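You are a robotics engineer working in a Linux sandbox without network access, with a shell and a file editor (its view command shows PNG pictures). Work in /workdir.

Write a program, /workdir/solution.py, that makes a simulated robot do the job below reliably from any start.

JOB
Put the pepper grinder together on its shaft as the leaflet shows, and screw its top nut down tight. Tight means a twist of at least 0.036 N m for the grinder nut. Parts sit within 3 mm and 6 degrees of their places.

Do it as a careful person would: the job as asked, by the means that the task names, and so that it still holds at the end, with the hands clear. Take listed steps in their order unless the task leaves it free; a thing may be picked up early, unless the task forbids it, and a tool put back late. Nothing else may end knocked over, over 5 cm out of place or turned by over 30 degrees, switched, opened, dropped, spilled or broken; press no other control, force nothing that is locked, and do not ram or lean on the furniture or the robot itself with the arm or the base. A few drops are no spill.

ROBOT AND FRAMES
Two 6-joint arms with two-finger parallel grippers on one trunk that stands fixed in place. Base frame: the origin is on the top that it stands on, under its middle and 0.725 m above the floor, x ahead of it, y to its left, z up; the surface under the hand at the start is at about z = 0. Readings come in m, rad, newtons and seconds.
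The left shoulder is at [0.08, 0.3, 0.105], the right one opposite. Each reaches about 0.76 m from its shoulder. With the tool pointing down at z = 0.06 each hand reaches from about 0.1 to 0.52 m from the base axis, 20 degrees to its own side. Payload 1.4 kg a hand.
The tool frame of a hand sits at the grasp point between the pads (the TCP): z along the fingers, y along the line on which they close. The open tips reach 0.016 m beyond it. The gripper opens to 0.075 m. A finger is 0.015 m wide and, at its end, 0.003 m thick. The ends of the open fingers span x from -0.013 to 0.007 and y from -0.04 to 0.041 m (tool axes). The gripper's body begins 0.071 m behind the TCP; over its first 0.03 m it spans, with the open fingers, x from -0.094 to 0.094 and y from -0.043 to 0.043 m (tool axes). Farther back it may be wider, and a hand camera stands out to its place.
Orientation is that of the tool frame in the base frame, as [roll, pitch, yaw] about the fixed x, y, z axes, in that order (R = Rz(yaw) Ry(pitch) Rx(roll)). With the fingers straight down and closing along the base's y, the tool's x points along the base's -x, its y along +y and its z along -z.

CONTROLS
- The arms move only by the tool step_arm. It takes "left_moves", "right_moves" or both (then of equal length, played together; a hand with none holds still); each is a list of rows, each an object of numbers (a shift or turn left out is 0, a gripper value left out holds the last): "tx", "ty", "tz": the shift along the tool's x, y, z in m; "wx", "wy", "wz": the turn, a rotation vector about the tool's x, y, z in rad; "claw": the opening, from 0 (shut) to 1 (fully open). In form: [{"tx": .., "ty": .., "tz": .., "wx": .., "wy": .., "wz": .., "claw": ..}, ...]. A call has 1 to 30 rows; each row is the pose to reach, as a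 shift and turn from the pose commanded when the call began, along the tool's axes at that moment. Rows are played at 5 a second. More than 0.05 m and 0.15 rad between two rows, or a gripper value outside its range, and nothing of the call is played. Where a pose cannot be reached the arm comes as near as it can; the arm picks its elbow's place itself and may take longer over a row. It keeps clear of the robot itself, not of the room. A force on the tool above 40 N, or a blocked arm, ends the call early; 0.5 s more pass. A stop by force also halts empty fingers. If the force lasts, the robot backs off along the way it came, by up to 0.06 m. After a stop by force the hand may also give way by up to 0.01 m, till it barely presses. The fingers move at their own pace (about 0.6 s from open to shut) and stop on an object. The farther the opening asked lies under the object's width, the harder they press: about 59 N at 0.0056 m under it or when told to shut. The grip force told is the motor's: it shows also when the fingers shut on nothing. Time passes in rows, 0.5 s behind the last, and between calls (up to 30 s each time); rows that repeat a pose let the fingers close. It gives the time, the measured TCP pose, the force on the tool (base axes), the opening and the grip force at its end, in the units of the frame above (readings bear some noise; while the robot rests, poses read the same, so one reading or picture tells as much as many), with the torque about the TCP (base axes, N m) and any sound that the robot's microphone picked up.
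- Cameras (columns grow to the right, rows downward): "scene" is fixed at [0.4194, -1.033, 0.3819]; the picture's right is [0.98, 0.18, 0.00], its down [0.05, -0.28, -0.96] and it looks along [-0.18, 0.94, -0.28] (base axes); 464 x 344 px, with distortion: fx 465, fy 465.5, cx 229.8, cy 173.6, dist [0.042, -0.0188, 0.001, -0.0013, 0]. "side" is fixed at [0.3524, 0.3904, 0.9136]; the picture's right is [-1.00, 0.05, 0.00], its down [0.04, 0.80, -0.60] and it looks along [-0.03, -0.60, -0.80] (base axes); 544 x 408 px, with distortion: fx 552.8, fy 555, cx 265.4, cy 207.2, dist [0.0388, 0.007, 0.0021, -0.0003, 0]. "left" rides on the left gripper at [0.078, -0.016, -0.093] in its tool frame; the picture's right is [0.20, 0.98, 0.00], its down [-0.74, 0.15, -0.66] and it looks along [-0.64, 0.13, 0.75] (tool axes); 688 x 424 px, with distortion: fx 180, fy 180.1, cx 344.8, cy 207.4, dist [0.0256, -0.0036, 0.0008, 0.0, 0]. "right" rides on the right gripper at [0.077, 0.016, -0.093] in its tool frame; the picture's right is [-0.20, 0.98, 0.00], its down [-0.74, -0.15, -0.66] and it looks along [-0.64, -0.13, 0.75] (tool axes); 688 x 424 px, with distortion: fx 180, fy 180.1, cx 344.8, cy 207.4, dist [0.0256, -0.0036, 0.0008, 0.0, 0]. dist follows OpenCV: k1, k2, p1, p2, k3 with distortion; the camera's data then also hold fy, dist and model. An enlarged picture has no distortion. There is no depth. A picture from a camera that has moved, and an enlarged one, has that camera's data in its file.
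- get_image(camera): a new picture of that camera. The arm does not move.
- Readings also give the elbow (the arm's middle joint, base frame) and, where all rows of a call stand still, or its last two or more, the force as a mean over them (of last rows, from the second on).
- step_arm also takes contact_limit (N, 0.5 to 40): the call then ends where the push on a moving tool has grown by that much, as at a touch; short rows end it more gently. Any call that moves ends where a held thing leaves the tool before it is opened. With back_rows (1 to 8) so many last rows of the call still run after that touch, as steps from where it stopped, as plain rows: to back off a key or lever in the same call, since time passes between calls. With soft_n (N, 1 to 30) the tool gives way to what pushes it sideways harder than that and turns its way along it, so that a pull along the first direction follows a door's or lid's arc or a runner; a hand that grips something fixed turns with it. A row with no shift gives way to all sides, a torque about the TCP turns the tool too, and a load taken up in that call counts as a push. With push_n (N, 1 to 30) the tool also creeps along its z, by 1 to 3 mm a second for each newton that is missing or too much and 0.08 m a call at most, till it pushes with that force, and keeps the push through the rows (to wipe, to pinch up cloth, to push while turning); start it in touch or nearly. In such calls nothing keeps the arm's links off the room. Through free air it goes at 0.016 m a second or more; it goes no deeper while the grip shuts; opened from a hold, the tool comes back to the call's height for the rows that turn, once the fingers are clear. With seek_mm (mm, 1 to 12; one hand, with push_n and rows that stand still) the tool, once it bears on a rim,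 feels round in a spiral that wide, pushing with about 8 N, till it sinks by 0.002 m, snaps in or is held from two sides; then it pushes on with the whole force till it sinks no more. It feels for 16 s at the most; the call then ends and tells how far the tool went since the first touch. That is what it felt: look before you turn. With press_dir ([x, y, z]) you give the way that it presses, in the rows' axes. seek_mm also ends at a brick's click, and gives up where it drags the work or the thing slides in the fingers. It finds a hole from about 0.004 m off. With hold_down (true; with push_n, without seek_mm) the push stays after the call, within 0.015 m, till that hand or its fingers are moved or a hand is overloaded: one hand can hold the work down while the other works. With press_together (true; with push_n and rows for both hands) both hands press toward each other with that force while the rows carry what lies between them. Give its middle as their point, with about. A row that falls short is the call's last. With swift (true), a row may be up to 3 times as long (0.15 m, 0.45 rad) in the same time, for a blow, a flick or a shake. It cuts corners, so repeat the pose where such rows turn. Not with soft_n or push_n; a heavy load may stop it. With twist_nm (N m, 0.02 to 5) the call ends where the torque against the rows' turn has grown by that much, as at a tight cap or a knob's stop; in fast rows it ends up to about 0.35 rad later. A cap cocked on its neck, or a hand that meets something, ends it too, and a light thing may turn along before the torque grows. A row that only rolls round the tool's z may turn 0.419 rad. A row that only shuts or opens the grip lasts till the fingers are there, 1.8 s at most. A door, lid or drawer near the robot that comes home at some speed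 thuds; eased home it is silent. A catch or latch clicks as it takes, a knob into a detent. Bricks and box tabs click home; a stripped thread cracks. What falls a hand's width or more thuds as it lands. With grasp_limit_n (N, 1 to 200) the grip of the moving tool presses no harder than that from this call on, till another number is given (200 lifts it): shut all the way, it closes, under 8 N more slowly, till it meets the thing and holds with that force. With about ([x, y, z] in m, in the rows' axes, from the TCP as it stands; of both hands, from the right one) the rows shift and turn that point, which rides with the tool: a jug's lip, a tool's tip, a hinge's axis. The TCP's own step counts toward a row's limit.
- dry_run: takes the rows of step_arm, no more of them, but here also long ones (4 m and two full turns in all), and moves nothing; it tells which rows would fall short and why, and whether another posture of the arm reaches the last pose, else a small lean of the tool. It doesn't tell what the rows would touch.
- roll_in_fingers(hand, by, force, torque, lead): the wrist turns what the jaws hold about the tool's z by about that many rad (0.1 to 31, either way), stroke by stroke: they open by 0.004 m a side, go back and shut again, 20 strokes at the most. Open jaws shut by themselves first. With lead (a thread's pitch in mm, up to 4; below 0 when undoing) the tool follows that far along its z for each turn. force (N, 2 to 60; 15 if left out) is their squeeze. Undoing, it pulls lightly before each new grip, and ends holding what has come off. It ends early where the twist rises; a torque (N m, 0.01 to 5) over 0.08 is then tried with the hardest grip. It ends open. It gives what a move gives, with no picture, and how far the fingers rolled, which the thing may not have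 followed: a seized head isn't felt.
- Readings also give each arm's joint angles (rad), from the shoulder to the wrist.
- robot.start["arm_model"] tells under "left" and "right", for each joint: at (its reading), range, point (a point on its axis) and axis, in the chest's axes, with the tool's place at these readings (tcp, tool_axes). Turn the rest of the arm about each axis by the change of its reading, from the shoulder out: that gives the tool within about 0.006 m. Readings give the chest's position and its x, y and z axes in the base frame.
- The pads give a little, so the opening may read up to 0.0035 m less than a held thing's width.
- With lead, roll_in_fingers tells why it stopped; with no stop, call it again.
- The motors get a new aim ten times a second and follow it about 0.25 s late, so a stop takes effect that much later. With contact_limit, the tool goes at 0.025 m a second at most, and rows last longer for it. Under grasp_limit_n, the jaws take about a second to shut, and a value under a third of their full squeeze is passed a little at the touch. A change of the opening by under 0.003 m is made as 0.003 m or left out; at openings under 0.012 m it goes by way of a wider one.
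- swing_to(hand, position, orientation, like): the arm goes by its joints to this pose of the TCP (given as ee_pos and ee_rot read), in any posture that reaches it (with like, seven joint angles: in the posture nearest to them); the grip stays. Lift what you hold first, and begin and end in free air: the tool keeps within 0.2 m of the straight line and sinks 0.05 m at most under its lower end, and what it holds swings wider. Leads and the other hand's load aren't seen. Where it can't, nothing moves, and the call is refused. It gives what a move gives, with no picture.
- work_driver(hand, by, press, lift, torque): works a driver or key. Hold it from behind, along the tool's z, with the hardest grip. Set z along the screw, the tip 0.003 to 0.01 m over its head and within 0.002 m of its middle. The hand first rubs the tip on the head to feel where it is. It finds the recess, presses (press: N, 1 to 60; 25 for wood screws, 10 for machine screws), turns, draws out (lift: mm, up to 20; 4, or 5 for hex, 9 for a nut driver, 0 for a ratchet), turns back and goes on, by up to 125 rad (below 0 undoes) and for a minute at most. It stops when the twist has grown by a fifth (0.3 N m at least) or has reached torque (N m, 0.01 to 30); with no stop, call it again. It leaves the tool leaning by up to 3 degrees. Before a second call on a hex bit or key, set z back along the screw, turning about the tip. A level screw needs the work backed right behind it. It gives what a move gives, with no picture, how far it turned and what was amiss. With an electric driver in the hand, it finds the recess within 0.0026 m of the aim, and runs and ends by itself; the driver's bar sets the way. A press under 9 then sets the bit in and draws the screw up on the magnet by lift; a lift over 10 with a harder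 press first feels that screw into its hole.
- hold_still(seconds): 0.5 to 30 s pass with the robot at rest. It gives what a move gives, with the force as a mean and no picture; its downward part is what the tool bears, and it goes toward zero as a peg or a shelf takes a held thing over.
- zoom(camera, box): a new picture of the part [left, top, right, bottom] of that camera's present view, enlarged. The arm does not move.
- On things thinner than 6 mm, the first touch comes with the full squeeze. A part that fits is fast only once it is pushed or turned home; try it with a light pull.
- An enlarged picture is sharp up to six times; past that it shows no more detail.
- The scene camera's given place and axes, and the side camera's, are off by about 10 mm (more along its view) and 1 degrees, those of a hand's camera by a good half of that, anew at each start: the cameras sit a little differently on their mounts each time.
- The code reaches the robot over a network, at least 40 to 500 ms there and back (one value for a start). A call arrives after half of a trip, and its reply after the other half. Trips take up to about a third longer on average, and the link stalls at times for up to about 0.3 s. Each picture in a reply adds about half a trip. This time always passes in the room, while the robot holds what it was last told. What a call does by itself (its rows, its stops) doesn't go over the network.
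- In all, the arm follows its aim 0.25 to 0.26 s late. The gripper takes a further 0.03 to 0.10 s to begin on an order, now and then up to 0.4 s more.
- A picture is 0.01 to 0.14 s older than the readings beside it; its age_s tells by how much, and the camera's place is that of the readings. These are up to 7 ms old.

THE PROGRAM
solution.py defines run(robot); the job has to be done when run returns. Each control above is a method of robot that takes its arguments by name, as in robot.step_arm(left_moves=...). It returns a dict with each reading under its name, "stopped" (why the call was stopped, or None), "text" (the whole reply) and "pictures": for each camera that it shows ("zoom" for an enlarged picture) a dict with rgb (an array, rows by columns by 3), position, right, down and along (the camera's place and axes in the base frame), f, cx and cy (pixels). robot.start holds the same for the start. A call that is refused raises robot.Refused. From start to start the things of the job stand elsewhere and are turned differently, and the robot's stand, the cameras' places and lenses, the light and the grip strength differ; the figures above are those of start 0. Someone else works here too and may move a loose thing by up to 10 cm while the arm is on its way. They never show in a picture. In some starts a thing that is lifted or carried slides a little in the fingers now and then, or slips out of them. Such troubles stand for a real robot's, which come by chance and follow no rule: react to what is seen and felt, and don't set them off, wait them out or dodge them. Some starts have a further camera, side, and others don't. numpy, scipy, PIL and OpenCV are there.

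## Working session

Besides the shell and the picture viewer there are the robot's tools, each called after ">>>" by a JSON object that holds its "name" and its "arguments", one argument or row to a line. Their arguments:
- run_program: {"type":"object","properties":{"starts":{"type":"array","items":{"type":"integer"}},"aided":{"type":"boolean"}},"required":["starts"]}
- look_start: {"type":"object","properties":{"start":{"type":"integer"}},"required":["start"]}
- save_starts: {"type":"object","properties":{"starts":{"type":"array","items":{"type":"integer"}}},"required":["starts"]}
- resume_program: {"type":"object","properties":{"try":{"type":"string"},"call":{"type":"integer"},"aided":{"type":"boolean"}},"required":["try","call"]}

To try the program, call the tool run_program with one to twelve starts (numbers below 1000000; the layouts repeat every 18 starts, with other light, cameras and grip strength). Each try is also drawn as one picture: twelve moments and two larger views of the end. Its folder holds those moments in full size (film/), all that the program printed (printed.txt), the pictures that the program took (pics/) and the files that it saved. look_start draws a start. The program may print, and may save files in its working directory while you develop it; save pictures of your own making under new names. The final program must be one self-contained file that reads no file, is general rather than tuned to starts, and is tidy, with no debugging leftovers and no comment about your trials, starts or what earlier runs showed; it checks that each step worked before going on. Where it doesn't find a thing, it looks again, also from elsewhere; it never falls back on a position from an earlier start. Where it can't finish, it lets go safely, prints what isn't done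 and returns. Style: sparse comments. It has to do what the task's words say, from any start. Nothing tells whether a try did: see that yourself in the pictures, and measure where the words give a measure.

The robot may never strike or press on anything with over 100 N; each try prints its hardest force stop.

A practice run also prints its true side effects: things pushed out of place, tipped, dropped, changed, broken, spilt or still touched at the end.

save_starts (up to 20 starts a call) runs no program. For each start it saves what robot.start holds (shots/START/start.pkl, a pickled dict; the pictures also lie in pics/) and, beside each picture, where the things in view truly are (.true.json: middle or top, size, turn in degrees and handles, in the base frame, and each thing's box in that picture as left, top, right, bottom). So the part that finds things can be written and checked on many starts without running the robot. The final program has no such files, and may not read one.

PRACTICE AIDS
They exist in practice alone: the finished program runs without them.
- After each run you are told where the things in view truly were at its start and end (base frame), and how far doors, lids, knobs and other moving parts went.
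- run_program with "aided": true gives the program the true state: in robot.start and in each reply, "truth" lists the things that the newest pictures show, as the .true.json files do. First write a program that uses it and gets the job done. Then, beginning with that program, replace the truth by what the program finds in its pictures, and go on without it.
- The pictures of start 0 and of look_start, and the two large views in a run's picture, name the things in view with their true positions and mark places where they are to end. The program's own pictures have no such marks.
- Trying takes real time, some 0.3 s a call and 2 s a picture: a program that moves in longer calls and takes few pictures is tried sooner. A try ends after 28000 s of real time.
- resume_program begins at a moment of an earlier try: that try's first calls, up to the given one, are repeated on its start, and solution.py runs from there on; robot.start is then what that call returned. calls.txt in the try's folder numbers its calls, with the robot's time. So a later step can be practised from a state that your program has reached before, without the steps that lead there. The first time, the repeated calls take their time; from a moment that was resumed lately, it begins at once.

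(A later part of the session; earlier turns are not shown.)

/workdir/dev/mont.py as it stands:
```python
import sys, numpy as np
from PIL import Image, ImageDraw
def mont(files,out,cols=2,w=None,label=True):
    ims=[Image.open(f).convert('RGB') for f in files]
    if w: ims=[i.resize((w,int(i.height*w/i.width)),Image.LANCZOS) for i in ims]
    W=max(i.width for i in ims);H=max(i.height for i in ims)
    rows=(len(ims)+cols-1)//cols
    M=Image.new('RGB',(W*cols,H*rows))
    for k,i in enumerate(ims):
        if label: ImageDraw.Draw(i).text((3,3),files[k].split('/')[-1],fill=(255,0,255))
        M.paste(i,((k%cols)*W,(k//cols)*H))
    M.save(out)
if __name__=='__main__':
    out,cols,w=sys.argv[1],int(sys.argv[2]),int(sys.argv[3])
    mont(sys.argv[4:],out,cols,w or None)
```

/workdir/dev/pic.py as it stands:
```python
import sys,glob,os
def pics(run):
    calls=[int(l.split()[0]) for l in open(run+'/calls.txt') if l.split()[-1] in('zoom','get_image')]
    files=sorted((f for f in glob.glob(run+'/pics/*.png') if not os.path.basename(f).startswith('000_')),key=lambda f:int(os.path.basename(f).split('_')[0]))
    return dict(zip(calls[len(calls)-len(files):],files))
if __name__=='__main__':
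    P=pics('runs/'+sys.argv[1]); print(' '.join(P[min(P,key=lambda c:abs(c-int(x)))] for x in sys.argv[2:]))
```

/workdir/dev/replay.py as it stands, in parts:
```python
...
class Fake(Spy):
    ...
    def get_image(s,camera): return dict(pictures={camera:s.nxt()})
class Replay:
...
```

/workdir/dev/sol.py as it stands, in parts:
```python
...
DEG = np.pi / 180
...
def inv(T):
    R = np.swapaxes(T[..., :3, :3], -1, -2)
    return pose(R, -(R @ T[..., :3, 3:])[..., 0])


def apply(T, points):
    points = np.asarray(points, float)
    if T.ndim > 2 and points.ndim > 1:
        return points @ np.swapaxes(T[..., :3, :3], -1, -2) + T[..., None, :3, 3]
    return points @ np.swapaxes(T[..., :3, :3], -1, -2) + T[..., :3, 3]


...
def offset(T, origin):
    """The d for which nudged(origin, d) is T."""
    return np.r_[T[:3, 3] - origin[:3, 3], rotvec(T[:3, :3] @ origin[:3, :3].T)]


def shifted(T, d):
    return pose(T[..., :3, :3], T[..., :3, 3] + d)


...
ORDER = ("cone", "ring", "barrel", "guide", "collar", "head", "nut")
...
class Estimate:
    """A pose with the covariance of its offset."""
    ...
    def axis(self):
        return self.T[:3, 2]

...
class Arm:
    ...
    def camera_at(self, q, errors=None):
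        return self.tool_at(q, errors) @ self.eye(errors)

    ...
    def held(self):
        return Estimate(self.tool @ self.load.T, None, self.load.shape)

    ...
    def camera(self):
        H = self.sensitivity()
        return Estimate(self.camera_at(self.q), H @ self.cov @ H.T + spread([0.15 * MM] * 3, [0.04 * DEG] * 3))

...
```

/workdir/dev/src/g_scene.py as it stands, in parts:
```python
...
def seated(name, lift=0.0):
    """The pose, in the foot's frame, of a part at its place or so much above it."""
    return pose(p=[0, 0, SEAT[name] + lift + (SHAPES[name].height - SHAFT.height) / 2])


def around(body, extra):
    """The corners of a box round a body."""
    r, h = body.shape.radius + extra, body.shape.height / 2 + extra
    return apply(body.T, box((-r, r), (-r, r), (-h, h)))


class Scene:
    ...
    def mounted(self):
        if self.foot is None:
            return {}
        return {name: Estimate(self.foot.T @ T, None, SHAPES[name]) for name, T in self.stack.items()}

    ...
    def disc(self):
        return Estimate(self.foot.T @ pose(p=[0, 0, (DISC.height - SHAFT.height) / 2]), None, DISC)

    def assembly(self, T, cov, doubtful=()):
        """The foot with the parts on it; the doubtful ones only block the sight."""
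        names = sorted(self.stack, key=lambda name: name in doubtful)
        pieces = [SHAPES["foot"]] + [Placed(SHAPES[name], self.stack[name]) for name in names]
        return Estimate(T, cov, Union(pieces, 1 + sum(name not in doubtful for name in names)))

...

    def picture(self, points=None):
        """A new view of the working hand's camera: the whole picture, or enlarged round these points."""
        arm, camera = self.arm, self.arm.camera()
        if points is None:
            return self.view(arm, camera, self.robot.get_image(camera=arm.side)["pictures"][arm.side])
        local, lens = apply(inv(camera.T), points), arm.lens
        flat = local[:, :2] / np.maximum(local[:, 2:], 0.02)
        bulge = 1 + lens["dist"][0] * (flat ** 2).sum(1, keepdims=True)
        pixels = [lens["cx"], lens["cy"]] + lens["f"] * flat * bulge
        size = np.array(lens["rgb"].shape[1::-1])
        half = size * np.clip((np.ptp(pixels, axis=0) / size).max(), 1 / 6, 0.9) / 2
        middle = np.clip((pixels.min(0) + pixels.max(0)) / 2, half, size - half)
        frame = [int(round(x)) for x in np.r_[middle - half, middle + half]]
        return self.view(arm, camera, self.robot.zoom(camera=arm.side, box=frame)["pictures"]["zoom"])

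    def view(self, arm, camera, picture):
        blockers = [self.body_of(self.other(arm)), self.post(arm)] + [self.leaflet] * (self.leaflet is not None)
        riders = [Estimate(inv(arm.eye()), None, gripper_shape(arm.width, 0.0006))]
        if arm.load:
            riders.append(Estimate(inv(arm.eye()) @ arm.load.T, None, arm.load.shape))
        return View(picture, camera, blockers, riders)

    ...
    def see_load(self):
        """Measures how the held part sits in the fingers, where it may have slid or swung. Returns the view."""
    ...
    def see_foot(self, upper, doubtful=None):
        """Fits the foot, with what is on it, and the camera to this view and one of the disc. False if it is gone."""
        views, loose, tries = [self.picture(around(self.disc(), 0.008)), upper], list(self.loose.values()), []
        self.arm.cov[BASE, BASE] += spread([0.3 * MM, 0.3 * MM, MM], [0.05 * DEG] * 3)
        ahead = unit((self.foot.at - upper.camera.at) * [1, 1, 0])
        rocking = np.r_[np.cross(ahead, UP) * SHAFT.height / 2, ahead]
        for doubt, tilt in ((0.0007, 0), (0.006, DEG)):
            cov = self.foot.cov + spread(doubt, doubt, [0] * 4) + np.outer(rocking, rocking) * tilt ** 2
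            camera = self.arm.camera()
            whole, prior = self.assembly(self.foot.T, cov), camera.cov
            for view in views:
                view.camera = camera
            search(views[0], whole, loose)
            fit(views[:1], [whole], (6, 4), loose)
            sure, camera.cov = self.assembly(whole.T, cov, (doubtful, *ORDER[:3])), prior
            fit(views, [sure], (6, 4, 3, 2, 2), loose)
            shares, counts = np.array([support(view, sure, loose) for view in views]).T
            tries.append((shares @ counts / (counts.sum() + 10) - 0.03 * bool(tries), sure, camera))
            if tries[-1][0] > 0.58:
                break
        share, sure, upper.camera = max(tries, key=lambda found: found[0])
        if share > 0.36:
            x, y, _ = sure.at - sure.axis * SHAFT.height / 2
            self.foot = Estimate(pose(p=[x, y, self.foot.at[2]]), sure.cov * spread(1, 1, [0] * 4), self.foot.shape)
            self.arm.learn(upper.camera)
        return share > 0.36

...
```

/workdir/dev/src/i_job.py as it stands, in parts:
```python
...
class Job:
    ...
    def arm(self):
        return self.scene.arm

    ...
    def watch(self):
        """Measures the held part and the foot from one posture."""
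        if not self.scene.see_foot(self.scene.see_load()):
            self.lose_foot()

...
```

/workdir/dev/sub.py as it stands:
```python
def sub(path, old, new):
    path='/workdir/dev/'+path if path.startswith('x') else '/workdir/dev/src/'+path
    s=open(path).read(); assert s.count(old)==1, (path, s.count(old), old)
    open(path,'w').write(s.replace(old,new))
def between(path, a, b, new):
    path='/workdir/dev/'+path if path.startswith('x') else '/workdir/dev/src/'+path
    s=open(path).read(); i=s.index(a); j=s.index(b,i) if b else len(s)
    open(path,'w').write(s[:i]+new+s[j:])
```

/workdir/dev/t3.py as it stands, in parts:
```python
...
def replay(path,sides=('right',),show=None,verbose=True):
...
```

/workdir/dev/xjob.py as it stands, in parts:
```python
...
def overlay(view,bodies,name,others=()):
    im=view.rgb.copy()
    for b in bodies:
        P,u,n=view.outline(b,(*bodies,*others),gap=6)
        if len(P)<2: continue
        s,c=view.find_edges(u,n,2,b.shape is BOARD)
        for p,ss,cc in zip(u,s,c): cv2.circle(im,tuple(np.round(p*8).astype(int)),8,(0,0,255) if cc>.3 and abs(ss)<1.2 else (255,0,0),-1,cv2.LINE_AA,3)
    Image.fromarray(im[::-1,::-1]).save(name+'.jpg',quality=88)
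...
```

```bash
cd /workdir; cat dev/src/h_plan.py dev/src/f_space.py
```

```text
TURNS = np.arange(24) * 15 * DEG
LEANS = np.arange(-24, 24) * 7.5 * DEG
TIPPINGS = np.arange(-3, 4)
FAIR = 0.15


def holds(name, turns=TURNS[:, None], leans=LEANS):
    """Tool poses that pinch a part, in its frame, by turn about its axis and lean toward it."""
    R = hand_poses(turns, leans)
    return pose(R, (HELD_AT[name] - SHAPES[name].height / 2) * UP - R @ PINCH)


def backed(T, distance):
    return T @ pose(p=[0, 0, -distance])


def opening(name):
    return min(2 * SHAPES[name].radius + 0.015, OPENING)


def standoff(name):
    return SHAPES[name].bound + 0.025


def rate(space, path):
    """How good each series of tool poses is (first axis: the series' steps); 0 if it can't be done."""
    shape, path = path.shape[1:-2], path.reshape(len(path), -1, 4, 4)
    q = space.arm.joints_for(path)
    score = np.minimum(space.arm.slack(q).min(0) - 0.06, 0.3) / 0.3
    score[np.abs(np.diff(q, axis=0)).max((0, 2), initial=0) > 1.0] = 0
    for step in q:
        good = score > 0
        if good.any():
            score[good] = np.minimum(score[good], space.clearance(step[good], snug=8) / 0.02)
    return np.maximum(score, 0).reshape(shape)


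class Planner:
    """Chooses grips. A part that can't be mounted from where it lies is set down on the board and taken anew."""

    def __init__(self, scene, name):
        self.scene, self.name, self.shape = scene, name, SHAPES[name]
        self.arms, self.setbacks = scene.arms, 0

    def varied(self, score):
        """After setbacks, other choices get their turn."""
        return score * self.scene.random.uniform(1 - min(0.15 * self.setbacks, 0.6), 1, np.shape(score))

    def rate_tools(self, arm, tools, part):
        """Scores for coming to these tool poses with open fingers and lifting from there."""
        back, score = standoff(self.name), np.zeros(tools.shape[:-2])
        sound = (np.abs(tools[..., 2, 1]) < 0.55) & (tools[..., 2, 2] < -0.2)
        tools = tools[sound]
        space = self.scene.space(arm, opening(self.name), without=self.name)
        space.bodies.append((part, 0))
        if len(tools):
            path = np.array([tools, backed(tools, back / 2), backed(tools, back), shifted(tools, 0.04 * UP)])
            score[sound] = rate(space, path) * (1 - 0.3 * np.abs(tools[:, 2, 1]))
        return score

    def rate_grasps(self, arm, T):
        return self.rate_tools(arm, T @ holds(self.name), Estimate(T, None, self.shape))

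    def rate_mounts(self, arm, grips):
        """Scores for threading the part with these tool poses in its frame, and how far it has to slide alone."""
        scene, name = self.scene, self.name
        space = scene.space(arm, opening(name), without=name)
        top, leans = SHAFT.height - SEAT[name], np.arctan2(grips[..., 2, 0], grips[..., 2, 2]) % (2 * np.pi) - np.pi
        sound = np.abs(leans - 33 * DEG) < 21 * DEG
        best, slide = np.zeros(grips.shape[:-2]), np.zeros(grips.shape[:-2])
        grips = grips[sound]
        for lift in (0.012, 0.007, 0.002, 0.0)[:3 if name == "guide" else 4] * bool(len(grips)):
            low = scene.seat(name, lift) @ grips
            path = np.array([low, scene.seat(name, (lift + top) / 2) @ grips, scene.seat(name, top + 0.025) @ grips,
                             backed(low, self.shape.radius + 0.03)])
            score = np.zeros_like(best)
            score[sound] = rate(space, path) * (1 - 12 * lift) * (1 - ((leans[sound] - 35 * DEG) / (24 * DEG)) ** 2)
            slide[score > best], best = lift, np.maximum(best, score)
        return best, slide

    def free_places(self, count):
        """Places on the board, far from everything and from each other."""
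        scene = self.scene
        points = apply(scene.board.T, grid(np.arange(-9, 10) * 0.02, np.arange(-5, 6) * 0.022, BOARD_TOP)).reshape(-1, 3)
        room = np.min([np.linalg.norm((points - part.at)[:, :2], axis=1) - part.shape.bound * (0.7, 1)[part is not scene.foot]
                       for part in scene.standing(self.name)], 0)
        out = np.linalg.norm(points - scene.arms[0].foot, axis=1)
        score, places = np.minimum(room - self.shape.bound - 0.015, 0.05) * (1.3 - np.abs(out - 0.3)), []
        while len(places) < count and score.max() > 0:
            places.append(points[score.argmax()])
            score = score * np.minimum(np.linalg.norm(points - places[-1], axis=1) / 0.1, 1)
        return places

    def rests(self, stage):
        """Poses to set the part down in: upright, or, a stage farther from the shaft, lying."""
        axes = [UP] if stage == 0 else [heading(a) for a in TURNS[::2]]
        return [pose(level_frame(axis), place + depth_of(self.shape, axis) * UP)
                for place in self.free_places((14, 5)[stage]) for axis in axes]

    def stages(self):
        """For no, one and two regrasps: what a grip is worth by arm and lean, and the rests that it goes by."""
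        worth = np.array([self.rate_mounts(arm, holds(self.name))[0].max(0) for arm in self.arms])
        yield worth, []
        for stage in range(2):
            before, rests = worth, []
            for T in self.rests(stage):
                takes = np.array([self.rate_grasps(arm, T).max(0) for arm in self.arms])
                onward = 0.6 * np.minimum(takes, before).max()
                puts = np.max([np.roll(takes, k, 1) * (1 - 0.04 * k * k) for k in TIPPINGS], 0)
                worth = np.maximum(worth, np.minimum(0.6 * puts, onward))
                rests += [(onward, T)] * int(onward > 0)
            yield worth, rests

    def choose_grasp(self, arms):
        """The score of the best grasp of the loose part, its arm, and its tool pose in the part's frame."""
        self.arms, part = arms, self.scene.loose[self.name]
        ends = [part.T, part.T @ pose(about(0, np.pi))][:1 + (self.name in ALIKE_ENDS)]
        grasps = self.varied(np.array([[self.rate_grasps(arm, T) for arm in arms] for T in ends]))
        for worth, _ in self.stages():
            score = np.minimum(grasps, worth[:, None]) + 0.1 * grasps * worth[:, None]
            if score.max() > FAIR or not grasps.any():
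                break
        end, k, turn, lean = np.unravel_index(score.argmax(), score.shape)
        part.T = ends[end]
        return score.max(), arms[k], holds(self.name)[turn, lean]

    def choose_regrip(self, arms):
        """Likewise for the part on the shaft."""
        part, grips = self.scene.mounted()[self.name], holds(self.name)
        score = self.varied(np.array([np.minimum(self.rate_tools(arm, part.T @ grips, part), self.rate_mounts(arm, grips)[0])
                                      for arm in arms]))
        k, turn, lean = np.unravel_index(score.argmax(), score.shape)
        return score.max(), arms[k], grips[turn, lean]

    def choose_mount(self, arm):
        """The score of the best way to thread the held part, the tool's pose in its frame, and its slide."""
        grips = pose(about(2, np.arange(72) * 5 * DEG)) @ inv(arm.load.T)
        score, slide = self.rate_mounts(arm, grips)
        nearby = range(20) if self.name == "nut" else range(-6, 7)
        best = ndimage.minimum_filter1d(score, 3, mode="wrap") + 0.4 * np.mean([np.roll(score, k) for k in nearby], 0)
        k = self.varied(best * (score > 0)).argmax()
        return score[k], grips[k], slide[k]

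    def choose_rest(self, arm):
        """The pose to let the held part go in: resting on the board, or tipped so that it falls to rest."""
        closing = arm.load.T[1, :3] * [1, 1, 0]
        spin = pose(about(2, np.arctan2(closing[0], closing[1])))
        best = (0, None)
        for _, rests in self.stages():
            for onward, T in rests:
                turned = T @ pose(about(2, TURNS if T[2, 2] > 0.5 else np.array([0, np.pi])))[:, None]
                tipped = turned @ pose(about(1, TIPPINGS * 7.5 * DEG)) @ spin
                for P in tipped.reshape(-1, 4, 4):
                    P[2, 3] = BOARD_TOP + depth_of(self.shape, P[:3, 2])
                score = self.rate_tools(arm, tipped @ inv(arm.load.T), Estimate(T, None, self.shape))
                score = self.varied(score * (1 - 0.04 * TIPPINGS ** 2))
                value = min(0.6 * score.max(), onward) + 0.1 * score.max() * onward
                if value > best[0]:
                    best = (value, tipped.reshape(-1, 4, 4)[score.argmax()])
            if best[0] > FAIR / 2:
                break
        return best[1]


POST = Balls(np.array([(0, 0, 0.02), (-0.005, 0, 0.07)] + [(-0.2 * z, 0, z) for z in np.arange(0.12, 0.7, 0.04)]),
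             np.array([0.06, 0.05] + [0.035] * 15))
ARM_BASE = Hull(box((-0.05, 0.05), (-0.112, 0.112), (-0.001, 0.006)) + box((-0.05, 0.05), (-0.05, 0.05), (0.12,)))
BESIDE_TABLE = Hull(box((0.3, 1.5), (0.39, 1.5), (-0.1, 1.5)))


class Space:
    """What one arm has to keep clear of: bodies, each with the room it is given, a floor and two sides."""

    def __init__(self, arm, bodies, floor, sides, width, load):
        self.arm, self.bodies, self.floor, self.sides = arm, bodies, floor, sides
        self.width, self.load = width, load

    def gaps(self, q, snug=1.0):
        """For each posture, the gap to each thing; those to the floor and to bodies without room count snug times."""
        q = np.atleast_2d(q)
        if len(q) > 300:
            return np.vstack([self.gaps(q[k:k + 300], snug) for k in range(0, len(q), 300)])
        centres, radii = self.arm.balls(q, self.width)
        if self.load is not None:
            inside = np.linspace(-1, 1, 3) * max(self.load.shape.height / 2 - self.load.shape.radius / 2, 0)
            held = apply(self.arm.tool_at(q) @ self.load.T, inside[:, None] * UP)
            centres, radii = np.concatenate([centres, held], 1), np.r_[radii, [1.15 * self.load.shape.radius] * 3]
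        own = np.linalg.norm(centres[:, :ROOT_BALLS, None] - centres[:, None, ARM_BALLS::4], axis=3)
        gaps = [((centres[..., 2] - radii)[:, ROOT_BALLS + 1:].min(1) - self.floor) * snug,
                (np.minimum(centres[..., 1] - self.sides[0], self.sides[1] - centres[..., 1]) - radii).min(1),
                (own - radii[:ROOT_BALLS, None] - radii[ARM_BALLS::4]).min((1, 2)) - 0.02]
        for body, room in self.bodies:
            gap = (body.shape.distance(apply(inv(body.T), centres[:, 2:])) - radii[2:]).min(1)
            gaps.append(gap - room if room else gap * snug)
        return np.array(gaps).T

    def clearance(self, q, snug=1.0):
        return self.gaps(q, snug).min(1)

    def open_between(self, a, b, margin):
        """Whether the joint-space line is clear; near its ends it may be as tight as they are."""
        count = int(np.abs(b - a).max() / 0.03) + 3
        gaps = self.gaps(np.linspace(a, b, count))
        run = np.linspace(0, np.abs(b - a).max(), count)[:, None] * 0.05
        return bool((gaps >= np.minimum(np.minimum(gaps[0] + run, gaps[-1] + run[::-1]) - 1.5 * MM, margin)).all())

    def allows(self, path):
        """Whether a short move, which may lead close by things, runs into nothing."""
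        path = np.r_[[self.arm.q], path]
        gaps, slack = self.gaps(path), self.arm.slack(path)
        return bool((gaps >= np.minimum(gaps[0], 0) - 0.004).all() and slack.min() >= min(slack[0], 0) - 0.01)

    def above(self, q):
        """The posture raised at the shoulder till it clears the floor, if nothing is in the way."""
        raised = q - np.outer(np.arange(14) * 0.05, np.eye(6)[1])
        over = raised[(self.gaps(raised)[:, 0] > 0.01) & (self.arm.slack(raised) > 0.03)]
        return over[0] if len(over) and self.open_between(q, over[0], 0.005) else q

    def route(self, goal, margin):
        """Joint-space corners from the arm's posture to the goal, or None."""
        if self.arm.slack(goal) < 0 or self.gaps(goal)[0, 1:].min() < -2 * MM:
            return None
        start, end = self.above(self.arm.q), self.above(goal)
        middle = self.connect(start, end, margin)
        if middle is None:
            return None
        corners = [self.arm.q, start, *middle, goal]
        return [b for a, b in zip(corners, corners[1:]) if np.abs(b - a).max() > 1e-6]

    def connect(self, start, goal, margin):
        if self.open_between(start, goal, margin):
            return [goal]
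        random = np.random.default_rng(0)
        low = np.minimum(start, goal) - [0.7, 1.0, 0.8, 0.7, 0.4, 0.6]
        high = np.maximum(start, goal) + [0.7, 0.2, 0.6, 0.3, 0.4, 0.6]
        near = [q + random.normal(0, 0.2, (60, 6)) - [0, 0.2, 0, 0, 0, 0] for q in (start, goal)]
        lifted = [q - [0, up, 0, 0, 0, 0] for q in (start, goal) for up in (0.15, 0.3, 0.5)]
        stops = np.vstack(near + lifted + [random.uniform(low, high, (160, 6))])
        stops = stops[self.arm.slack(stops) > 0.03]
        stops = np.vstack([start, goal, stops[self.clearance(stops) > margin]])
        length = np.linalg.norm((stops[:, None] - stops) * [1, 1, 1, 0.7, 0.6, 0.4], axis=2) + 0.15
        checked = set()
        for _ in range(400):
            cost, before = csgraph.dijkstra(length, indices=1, return_predecessors=True)
            if not np.isfinite(cost[0]):
                break
            corners = [0]
            while corners[-1] != 1:
                corners.append(before[corners[-1]])
            for leg in zip(corners, corners[1:]):
                if leg not in checked and not self.open_between(*stops[list(leg)], margin):
                    length[leg] = length[leg[::-1]] = 0
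                    break
                checked.add(leg)
            else:
                return list(stops[corners[1:]])
        return None
```

```bash
cd /workdir; cat > /tmp/b.py <<'E'
exec(open('/workdir/dev/replay.py').read())
_s=support; log_=[]
def support(v,b,o=()):
    r=_s(v,b,o)
    if isinstance(b.shape,Union):
        log_.append((v,b,o,r)); print('   ',r,np.round(b.at*1e3,1),np.round(b.axis[:2]/DEG,2),np.round(v.camera.at*1e3,1))
        global k
        if k<8: overlay(v,[b],'/tmp/ov%d'%k,o); k+=1
    return r
k=0
for run in ['019_start2','019_start10']:
  R=Replay(run)
  for e in R.events:
    if e['kind']!='watch' or 'truth' not in e: continue
    job=R.job(e['call']); s=job.scene
    if job.todo[0]!='nut': continue
    for n in s.stack: s.stack[n]=shifted(seated(n),s.stack[n][:3,3]*[.7,.7,0]*(n in('ring','barrel')))
    t=e['truth']; print(run,e['call'],t['grinder foot']['centre'],t['grinder foot']['tilt'],t['grinder nut']['centre'],t['grinder head']['centre'],'foot before',np.round(s.foot.at*1e3,1))
    job.watch(); print('  held',np.round(s.arm.held.at*1e3,1),'foot',np.round(s.foot.at*1e3,1))
E
python /tmp/b.py; python dev/mont.py /tmp/m.png 2 688 /tmp/ov{0,1,2,3}.jpg
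```

```text
019_start2 400 [0.298, -0.126, 0.08] 0 [0.299, -0.125, 0.18] [0.299, -0.126, 0.124] foot before [ 291.7 -119.5   80. ]
    (0.6391461813631167, 252) [ 291.7 -120.2   80. ] [0. 0.] [ 251.4 -241.8  206.5]
    (0.351023710151307, 108) [ 291.7 -120.2   80. ] [0. 0.] [ 251.4 -241.8  206.5]
    (0.6406605327837899, 252) [ 292.9 -119.3   80. ] [-1.36  0.45] [ 251.  -242.   208.5]
    (0.49754106858995123, 94) [ 292.9 -119.3   80. ] [-1.36  0.45] [ 251.  -242.   208.5]
  held [ 291.4 -118.4  180.9] foot [ 294.5 -119.9   80. ]
019_start2 403 [0.298, -0.126, 0.08] 0 [0.299, -0.127, 0.157] [0.299, -0.126, 0.124] foot before [ 290.6 -120.8   80. ]
    (0.6972552583455591, 320) [ 290.9 -120.8   80. ] [0. 0.] [ 250.2 -244.2  185.1]
    (0.6078731618489435, 274) [ 290.9 -120.8   80. ] [0. 0.] [ 250.2 -244.2  185.1]
  held [ 290.7 -120.7  157.3] foot [ 290.9 -120.8   80. ]
019_start10 471 [0.405, -0.233, 0.08] 0 [0.407, -0.236, 0.179] [0.406, -0.233, 0.124] foot before [ 403.7 -230.    80. ]
    (0.7135954676453622, 509) [ 402.5 -229.6   80. ] [ 0. -0.] [ 307.3 -294.7  228.7]
    (0.4151224611372962, 139) [ 402.5 -229.6   80. ] [ 0. -0.] [ 307.3 -294.7  228.7]
  held [ 404.8 -230.7  178.2] foot [ 402.5 -229.6   80. ]
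019_start10 477 [0.405, -0.233, 0.08] 0 [0.405, -0.235, 0.158] [0.406, -0.233, 0.124] foot before [ 402.9 -229.7   80. ]
    (0.7343594313296365, 495) [ 403.  -229.9   80. ] [-0. -0.] [ 306.3 -294.3  208.3]
    (0.5367032325487509, 199) [ 403.  -229.9   80. ] [-0. -0.] [ 306.3 -294.3  208.3]
  held [ 403.2 -229.9  157.5] foot [ 403.  -229.9   80. ]
```

View /tmp/m.png

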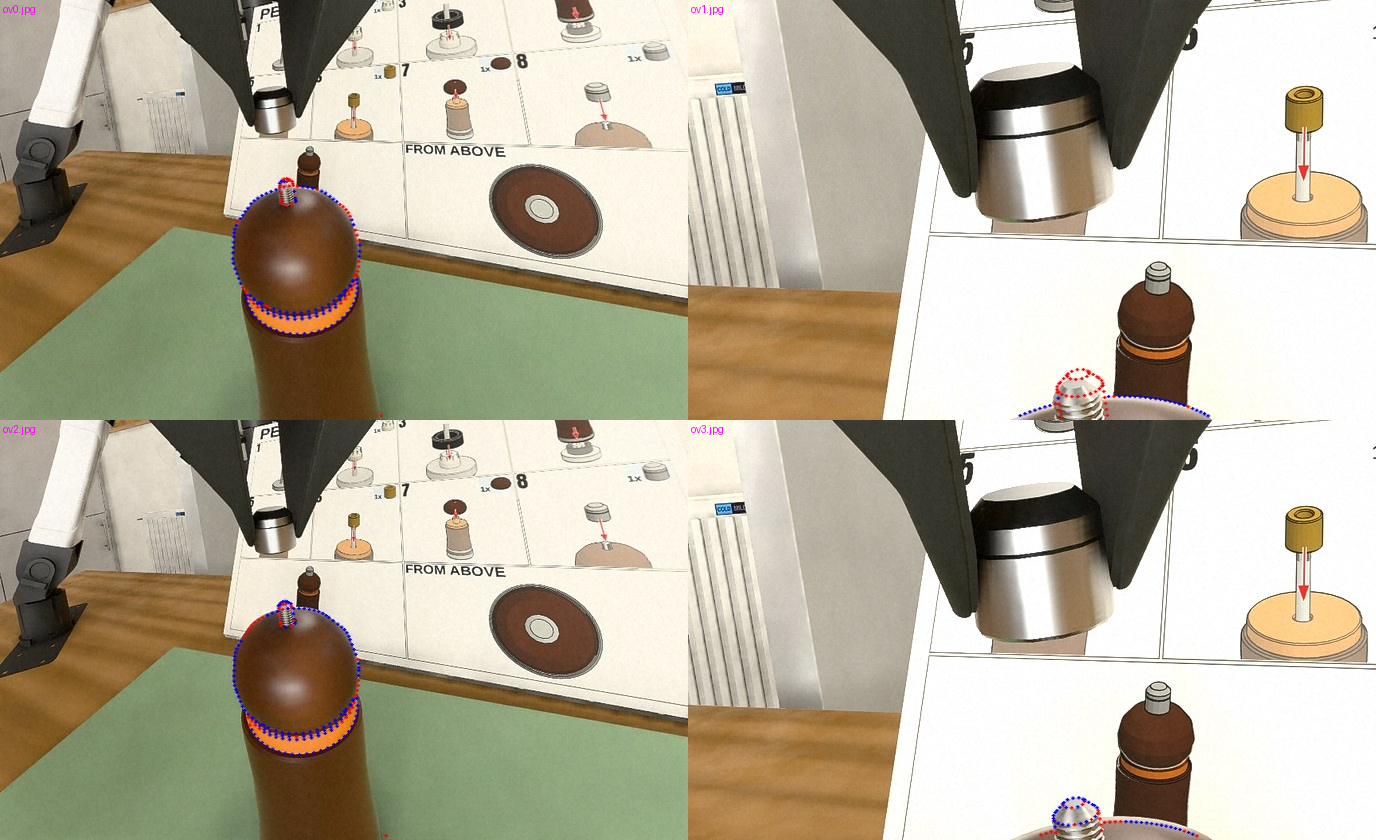

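```bash
cd /workdir/dev; cat > /tmp/p.py <<'E'
import sys; sys.path.insert(0,'/workdir/dev')
from sub import *
sub('g_scene.py','''        """Fits the foot, with what is on it, and the camera to this view and one of the disc. False if it is gone."""
        views, loose, tries = [self.picture(around(self.disc(), 0.008)), upper], list(self.loose.values()), []
''','''        """Fits the foot, with what is on it, and the camera to this view and a lower one. False if it is gone."""
        marks = [self.disc()] + [part for name, part in self.mounted().items() if name in ORDER[3:]]
        lowest = next((mark for mark in marks if self.in_sight(mark.at)), marks[0])
        views, loose, tries = [self.picture(around(lowest, 0.008)), upper], list(self.loose.values()), []
''')
sub('g_scene.py','for doubt, tilt in ((0.0007, 0), (0.006, DEG)):','for doubt, tilt in ((0.0007, 0), (0.006, 0), (0.0007, DEG)):')
sub('g_scene.py','- 0.03 * bool(tries), sure, camera))','- 0.03 * len(tries), sure, camera))')
sub('g_scene.py','''    def picture(self, points=None):
        """A new view of the working hand's camera: the whole picture, or enlarged round these points."""
        arm, camera = self.arm, self.arm.camera()
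        if points is None:
            return self.view(arm, camera, self.robot.get_image(camera=arm.side)["pictures"][arm.side])
        local, lens = apply(inv(camera.T), points), arm.lens
        flat = local[:, :2] / np.maximum(local[:, 2:], 0.02)
        bulge = 1 + lens["dist"][0] * (flat ** 2).sum(1, keepdims=True)
        pixels = [lens["cx"], lens["cy"]] + lens["f"] * flat * bulge
        size = np.array(lens["rgb"].shape[1::-1])
''','''    def pixels(self, points):
        """Where these points fall in the working hand's picture, and that picture's size."""
        local, lens = apply(inv(self.arm.camera_at(self.arm.q)), points), self.arm.lens
        flat = local[..., :2] / np.maximum(local[..., 2:], 0.02)
        bulge = 1 + lens["dist"][0] * (flat ** 2).sum(-1, keepdims=True)
        return [lens["cx"], lens["cy"]] + lens["f"] * flat * bulge, np.array(lens["rgb"].shape[1::-1])

    def in_sight(self, point):
        pixel, size = self.pixels(point)
        return bool((np.abs(pixel - size / 2) < size / 2).all())

    def picture(self, points=None):
        """A new view of the working hand's camera: the whole picture, or enlarged round these points."""
        arm, camera = self.arm, self.arm.camera()
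        if points is None:
            return self.view(arm, camera, self.robot.get_image(camera=arm.side)["pictures"][arm.side])
        pixels, size = self.pixels(points)
        pixels = np.clip(pixels, 0, size)
''')
E
python /tmp/p.py; cd /workdir; (python /tmp/a.py 019_start0 019_start2 019_start4 > /tmp/o1 & python /tmp/a.py 019_start5 019_start10 019_start11 > /tmp/o2; wait); sort /tmp/o1 /tmp/o2 | grep -v "cone\|ring\|barrel"
```

```text
('collar', 'start0') 3 [ 0.62  0.26 -0.33  0.72  2.    0.58  0.87] max [1.3 0.4 1.4]
('collar', 'start10') 2 [-0.43  0.04 -0.28  0.73  2.    0.72  0.44] max [0.5 0.2 0.6]
('collar', 'start11') 2 [ 1.55  0.2  -1.19  0.74  2.    0.59  0.7 ] max [1.8 0.3 1.3]
('collar', 'start2') 2 [ 0.36  0.03 -1.02  0.75  2.    0.59  1.02] max [0.6 0.4 1.5]
('collar', 'start4') 4 [ 0.25 -0.34 -0.09  0.76  2.    0.65  0.62] max [0.4 0.8 0.3]
('collar', 'start5') 2 [ 0.35  0.18 -0.52  0.72  2.    0.6   0.72] max [0.4 0.2 0.6]
('guide', 'start0') 4 [ 0.91  0.26 -0.1   0.74  2.    0.72  0.44] max [1.9 0.5 0.9]
('guide', 'start10') 4 [ 0.68 -0.23  0.12  0.78  2.    0.76  0.41] max [1.6 0.5 0.8]
('guide', 'start11') 5 [0.44 0.14 0.22 0.78 2.   0.7  0.41] max [1.9 0.3 0.6]
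('guide', 'start2') 3 [ 0.24 -0.21  0.09  0.76  2.    0.71  0.41] max [0.5 0.5 0.3]
('guide', 'start4') 4 [ 0.36 -0.35  0.5   0.75  2.    0.73  0.43] max [1.4 0.7 0.8]
('guide', 'start5') 9 [ 0.15 -0.01 -0.07  0.76  2.    0.68  0.47] max [1.3 0.8 1.3]
('head', 'start0') 4 [ 0.83  0.18 -0.07  0.79  2.    0.62  0.66] max [2.2 0.4 1.3]
('head', 'start10') 4 [ 0.47  0.14 -0.39  0.82  2.    0.66  0.47] max [1.1 0.7 0.7]
('head', 'start11') 10 [ 1.3  -0.11 -0.64  0.81  2.    0.6   0.77] max [2.2 0.8 1. ]
('head', 'start2') 10 [ 0.17  0.04 -0.02  0.81  2.    0.74  0.5 ] max [1.4 0.9 0.7]
('head', 'start4') 8 [ 0.17  0.18 -0.46  0.8   2.    0.68  0.52] max [0.5 0.7 0.8]
('head', 'start5') 5 [-0.09  0.39 -0.34  0.81  2.    0.65  0.51] max [0.7 0.8 1. ]
('nut', 'start0') 4 [-0.06 -1.23 -0.11  0.66 18.5   0.57  2.06] max [1.1 2.7 1.2]
('nut', 'start10') 2 [-1.25 -1.52  0.68  0.75  2.    0.66  0.57] max [1.3 1.6 0.8]
('nut', 'start11') 3 [-0.52 -0.33  0.54  0.73  2.    0.66  0.58] max [0.9 1.8 0.9]
('nut', 'start2') 2 [-0.06 -1.39 -0.3   0.73  2.    0.64  0.86] max [0.6 1.5 0.3]
('nut', 'start4') 3 [-1.03  0.44 -0.12  0.65 13.    0.6   1.37] max [1.2 1.1 0.5]
('nut', 'start5') 2 [-0.27  0.48 -0.66  0.73  2.    0.56  0.89] max [0.6 0.8 1.2]
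```

```bash
cd /workdir; cat > /tmp/b.py <<'E'
exec(open('/workdir/dev/replay.py').read())
k=0
for run,c in [('019_start10',477),('019_start2',403),('019_start0',428),('019_start11',None)]:
    R=Replay(run)
    if c is None: c=[e['call'] for e in R.events if e['kind']=='watch'][-1]
    job=R.job(c); s=job.scene
    for n in s.stack: s.stack[n]=shifted(seated(n),s.stack[n][:3,3]*[.7,.7,0]*(n in('ring','barrel')))
    v=s.see_load(); s.see_foot(v); r=v.riders.pop()
    overlay(v,[Estimate(v.camera.T@r.T,None,r.shape),s.assembly(s.foot.T,None,ORDER[:3])],'/tmp/ov%d'%k); k+=1
    t=[e for e in R.events if e['call']==c][-1]['truth']; print(run,c,np.round((s.arm.held.at-s.foot.at)*1e3,1),t['grinder nut'],t['grinder foot'])
E
python /tmp/b.py; python dev/mont.py /tmp/m.png 2 688 /tmp/ov{0,1,2,3}.jpg
```

```text
019_start10 477 [ 0.2 -0.  77.5] {'name': 'grinder nut', 'centre': [0.405, -0.235, 0.158], 'size': [0.018, 0.018, 0.017], 'yaw': 120.0, 'tilt': 1, 'foot_top_z': [0.15, 0.167]} {'name': 'grinder foot', 'centre': [0.405, -0.233, 0.08], 'size': [0.058, 0.058, 0.136], 'yaw': -45.0, 'tilt': 0, 'foot_top_z': [0.012, 0.148]}
019_start2 403 [-0.2  0.1 77.3] {'name': 'grinder nut', 'centre': [0.299, -0.127, 0.157], 'size': [0.018, 0.018, 0.017], 'yaw': -58.0, 'tilt': 1, 'foot_top_z': [0.149, 0.166]} {'name': 'grinder foot', 'centre': [0.298, -0.126, 0.08], 'size': [0.058, 0.058, 0.136], 'yaw': -45.0, 'tilt': 0, 'foot_top_z': [0.012, 0.148]}
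019_start0 428 [ 1.3  2.3 75.4] {'name': 'grinder nut', 'centre': [0.338, -0.162, 0.156], 'size': [0.018, 0.018, 0.017], 'yaw': -159.0, 'tilt': 1, 'foot_top_z': [0.147, 0.165]} {'name': 'grinder foot', 'centre': [0.335, -0.162, 0.08], 'size': [0.058, 0.058, 0.136], 'yaw': -45.0, 'tilt': 0, 'foot_top_z': [0.012, 0.148]}
019_start11 643 [-0.8  0.3 73.1] {'name': 'grinder nut', 'centre': [0.323, -0.048, 0.154], 'size': [0.018, 0.018, 0.017], 'yaw': 48.0, 'tilt': 0, 'foot_top_z': [0.145, 0.162]} {'name': 'grinder foot', 'centre': [0.322, -0.048, 0.08], 'size': [0.058, 0.058, 0.136], 'yaw': -89.0, 'tilt': 0, 'foot_top_z': [0.012, 0.148]}
```

View /tmp/m.png

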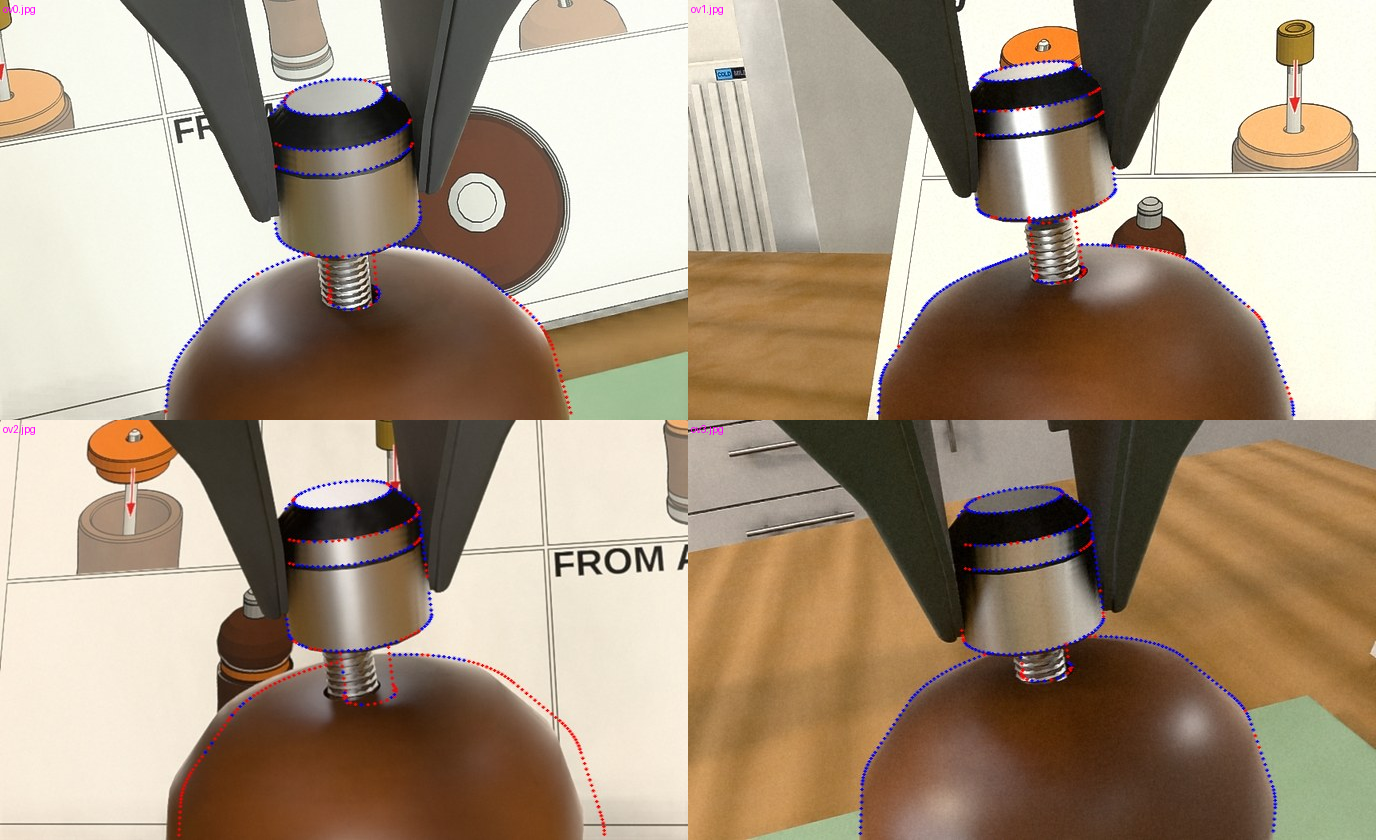

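```bash
cd /workdir; grep -n "^ 4[0-3][0-9] " runs/019_start0/log.txt | cut -c1-260; cat > /tmp/b.py <<'E'
exec(open('/workdir/dev/replay.py').read())
_s=support
def support(v,b,o=()):
    r=_s(v,b,o)
    if isinstance(b.shape,Union): print('   ',np.round(r,2),np.round(b.at*1e3,1),np.round(b.axis[:2]/DEG,2),np.round(offset(c0,v.camera.T)*[1e3,1e3,1e3,57,57,57],2))
    return r
R=Replay('019_start0')
for e in R.events:
    if e['kind']!='watch' or e['call']<405: continue
    job=R.job(e['call']); s=job.scene
    for n in s.stack: s.stack[n]=shifted(seated(n),s.stack[n][:3,3]*[.7,.7,0]*(n in('ring','barrel')))
    c0=s.arm.camera().T; print(e['call'],np.round(np.sqrt(s.arm.camera().cov.diagonal())*[1e3,1e3,1e3,57,57,57],2),np.round(s.foot.at*1e3,1), e['truth']['grinder head']['centre'],e['truth']['grinder head']['tilt'])
    job.watch()
E
python /tmp/b.py
```

```text
118: 400    foot 0.75/377 d[0.1 1.1] cam[ 0.1 -0.1  0.6]
119: 401   measure head above -0.1 beside 2.3 aslant 2.9 [0.75, 0.14, 0.18] | truth [0.335, -0.161, 0.124] y-95.0 t0 foot [0.335, -0.162, 0.08] y-45.0 t0
120: 401 == step nut right  missing [] clock 439 real 717 cpu 57
121: 401   grip right lean 38
122: 407   track nut 0.70 moved [-1.6 -0.4  0.5] err [-1.4 -1.1 -0.3]
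123: 409   track nut 0.72 moved [-0.6  1.2  0.2] err [-2.   0.1 -0.1]
124: 414   closed 16.8 34 N
125: 416    load [0.75] d[ 0.   1.7 -0.2] 1.6deg
126: 416 == step nut right load missing [] clock 456 real 735 cpu 58
127: 416   mount score 1.00 lean 36 slide 0
128: 422   watch [-0.9  0.7 29.8] true [ 1.  0. 30.] tilt [-0.5  0.2] 0 load [0.71] d[-0.1 -0.1  0.1] 0.0deg foot 0.51/151 0.07/72 0.51/146 0.06/72 d[-0.9 -0.2] cam[-2.8  1.5 -0.5]
129: 427   watch [ 0.1 -0.2 10.9] true [ 2. -1. 12.] tilt [-0.7  0.6] 0 load [0.68] d[-0.1 -0.   0.1] 0.1deg foot 0.65/234 0.19/46 d[0.1 0.3] cam[ 0.3 -0.2 -0.6]
130: 428   probe off [0.9 0.9 2.5] [ 0.6 -0.4  0.1] lift 7.6 F [1.2, 0.8, 2.1]
131: 430   watch [0.9 1.2 9.1] true [3. 0. 9.] tilt [-0.7  0. ] 1 load [0.68] d[ 0.1  0.1 -0.1] 0.3deg foot 0.66/212 0.08/28 d[-0.1 -0.1] cam[0.1 0.3 1.8]
132: 434   watch [ 0.3  0.4 10.7] true [ 2. -1. 11.] tilt [-0.2  0.7] 1 load [0.69] d[-0. -0.  0.] 0.1deg foot 0.65/229 0.20/46 d[ 0.1 -0.2] cam[ 0.1  0.5 -0.6]
420 [0.77 0.65 0.4  0.1  0.1  0.12] [ 325.5 -155.5   80. ] [0.335, -0.161, 0.124] 0
    [  0.64 419.  ] [ 325.2 -155.5   80. ] [ 0. -0.] [ 0.25 -0.05 -1.23  0.    0.07  0.02]
    [  0.45 130.  ] [ 325.2 -155.5   80. ] [ 0. -0.] [ 0.25 -0.05 -1.23  0.    0.07  0.02]
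425 [0.73 0.71 0.48 0.14 0.17 0.16] [ 324.5 -155.7   80. ] [0.335, -0.161, 0.124] 0
    [  0.62 504.  ] [ 322.9 -154.8   80. ] [ 0. -0.] [-0.85  0.74 -0.85 -0.06 -0.48  0.13]
    [  0.52 247.  ] [ 322.9 -154.8   80. ] [ 0. -0.] [-0.85  0.74 -0.85 -0.06 -0.48  0.13]
    [  0.65 504.  ] [ 321.3 -154.    80. ] [ 0. -0.] [ 0.4  -0.06 -0.95 -0.05 -0.59  0.04]
    [  0.5 247. ] [ 321.3 -154.    80. ] [ 0. -0.] [ 0.4  -0.06 -0.95 -0.05 -0.59  0.04]
    [  0.6 506. ] [ 323.4 -154.6   80. ] [-0.59  0.36] [-0.33  0.46 -0.63  0.07  0.01  0.06]
    [  0.54 247.  ] [ 323.4 -154.6   80. ] [-0.59  0.36] [-0.33  0.46 -0.63  0.07  0.01  0.06]
428 [0.69 0.68 0.35 0.14 0.13 0.18] [ 324.6 -155.4   80. ] [0.335, -0.162, 0.124] 0
    [  0.45 500.  ] [ 324.1 -155.4   80. ] [ 0. -0.] [-0.24 -0.18 -1.27  0.03 -0.2   0.03]
    [  0.2 228. ] [ 324.1 -155.4   80. ] [ 0. -0.] [-0.24 -0.18 -1.27  0.03 -0.2   0.03]
    [  0.45 500.  ] [ 323.8 -155.6   80. ] [ 0. -0.] [ 0.02 -0.22 -1.36  0.08 -0.24  0.03]
    [  0.21 231.  ] [ 323.8 -155.6   80. ] [ 0. -0.] [ 0.02 -0.22 -1.36  0.08 -0.24  0.03]
    [  0.6 502. ] [ 323.5 -155.4   80. ] [-0.69  0.42] [-0.34 -1.12 -2.14  0.43 -0.28  0.04]
    [  0.32 228.  ] [ 323.5 -155.4   80. ] [-0.69  0.42] [-0.34 -1.12 -2.14  0.43 -0.28  0.04]
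432 [0.74 0.72 0.67 0.15 0.15 0.2 ] [ 324.5 -155.4   80. ] [0.335, -0.162, 0.124] 0
    [  0.55 504.  ] [ 323.9 -155.    80. ] [ 0. -0.] [-0.12  0.11 -1.14  0.07 -0.42  0.1 ]
    [  0.29 248.  ] [ 323.9 -155.    80. ] [ 0. -0.] [-0.12  0.11 -1.14  0.07 -0.42  0.1 ]
    [  0.52 503.  ] [ 322.6 -155.2   80. ] [ 0. -0.] [ 0.08 -0.47 -0.52  0.27 -0.42  0.05]
    [  0.55 246.  ] [ 322.6 -155.2   80. ] [ 0. -0.] [ 0.08 -0.47 -0.52  0.27 -0.42  0.05]
    [  0.63 507.  ] [ 323.5 -155.2   80. ] [-0.69  0.42] [-0.2  -0.79 -0.81  0.41 -0.32  0.05]
    [  0.52 246.  ] [ 323.5 -155.2   80. ] [-0.69  0.42] [-0.2  -0.79 -0.81  0.41 -0.32  0.05]
```

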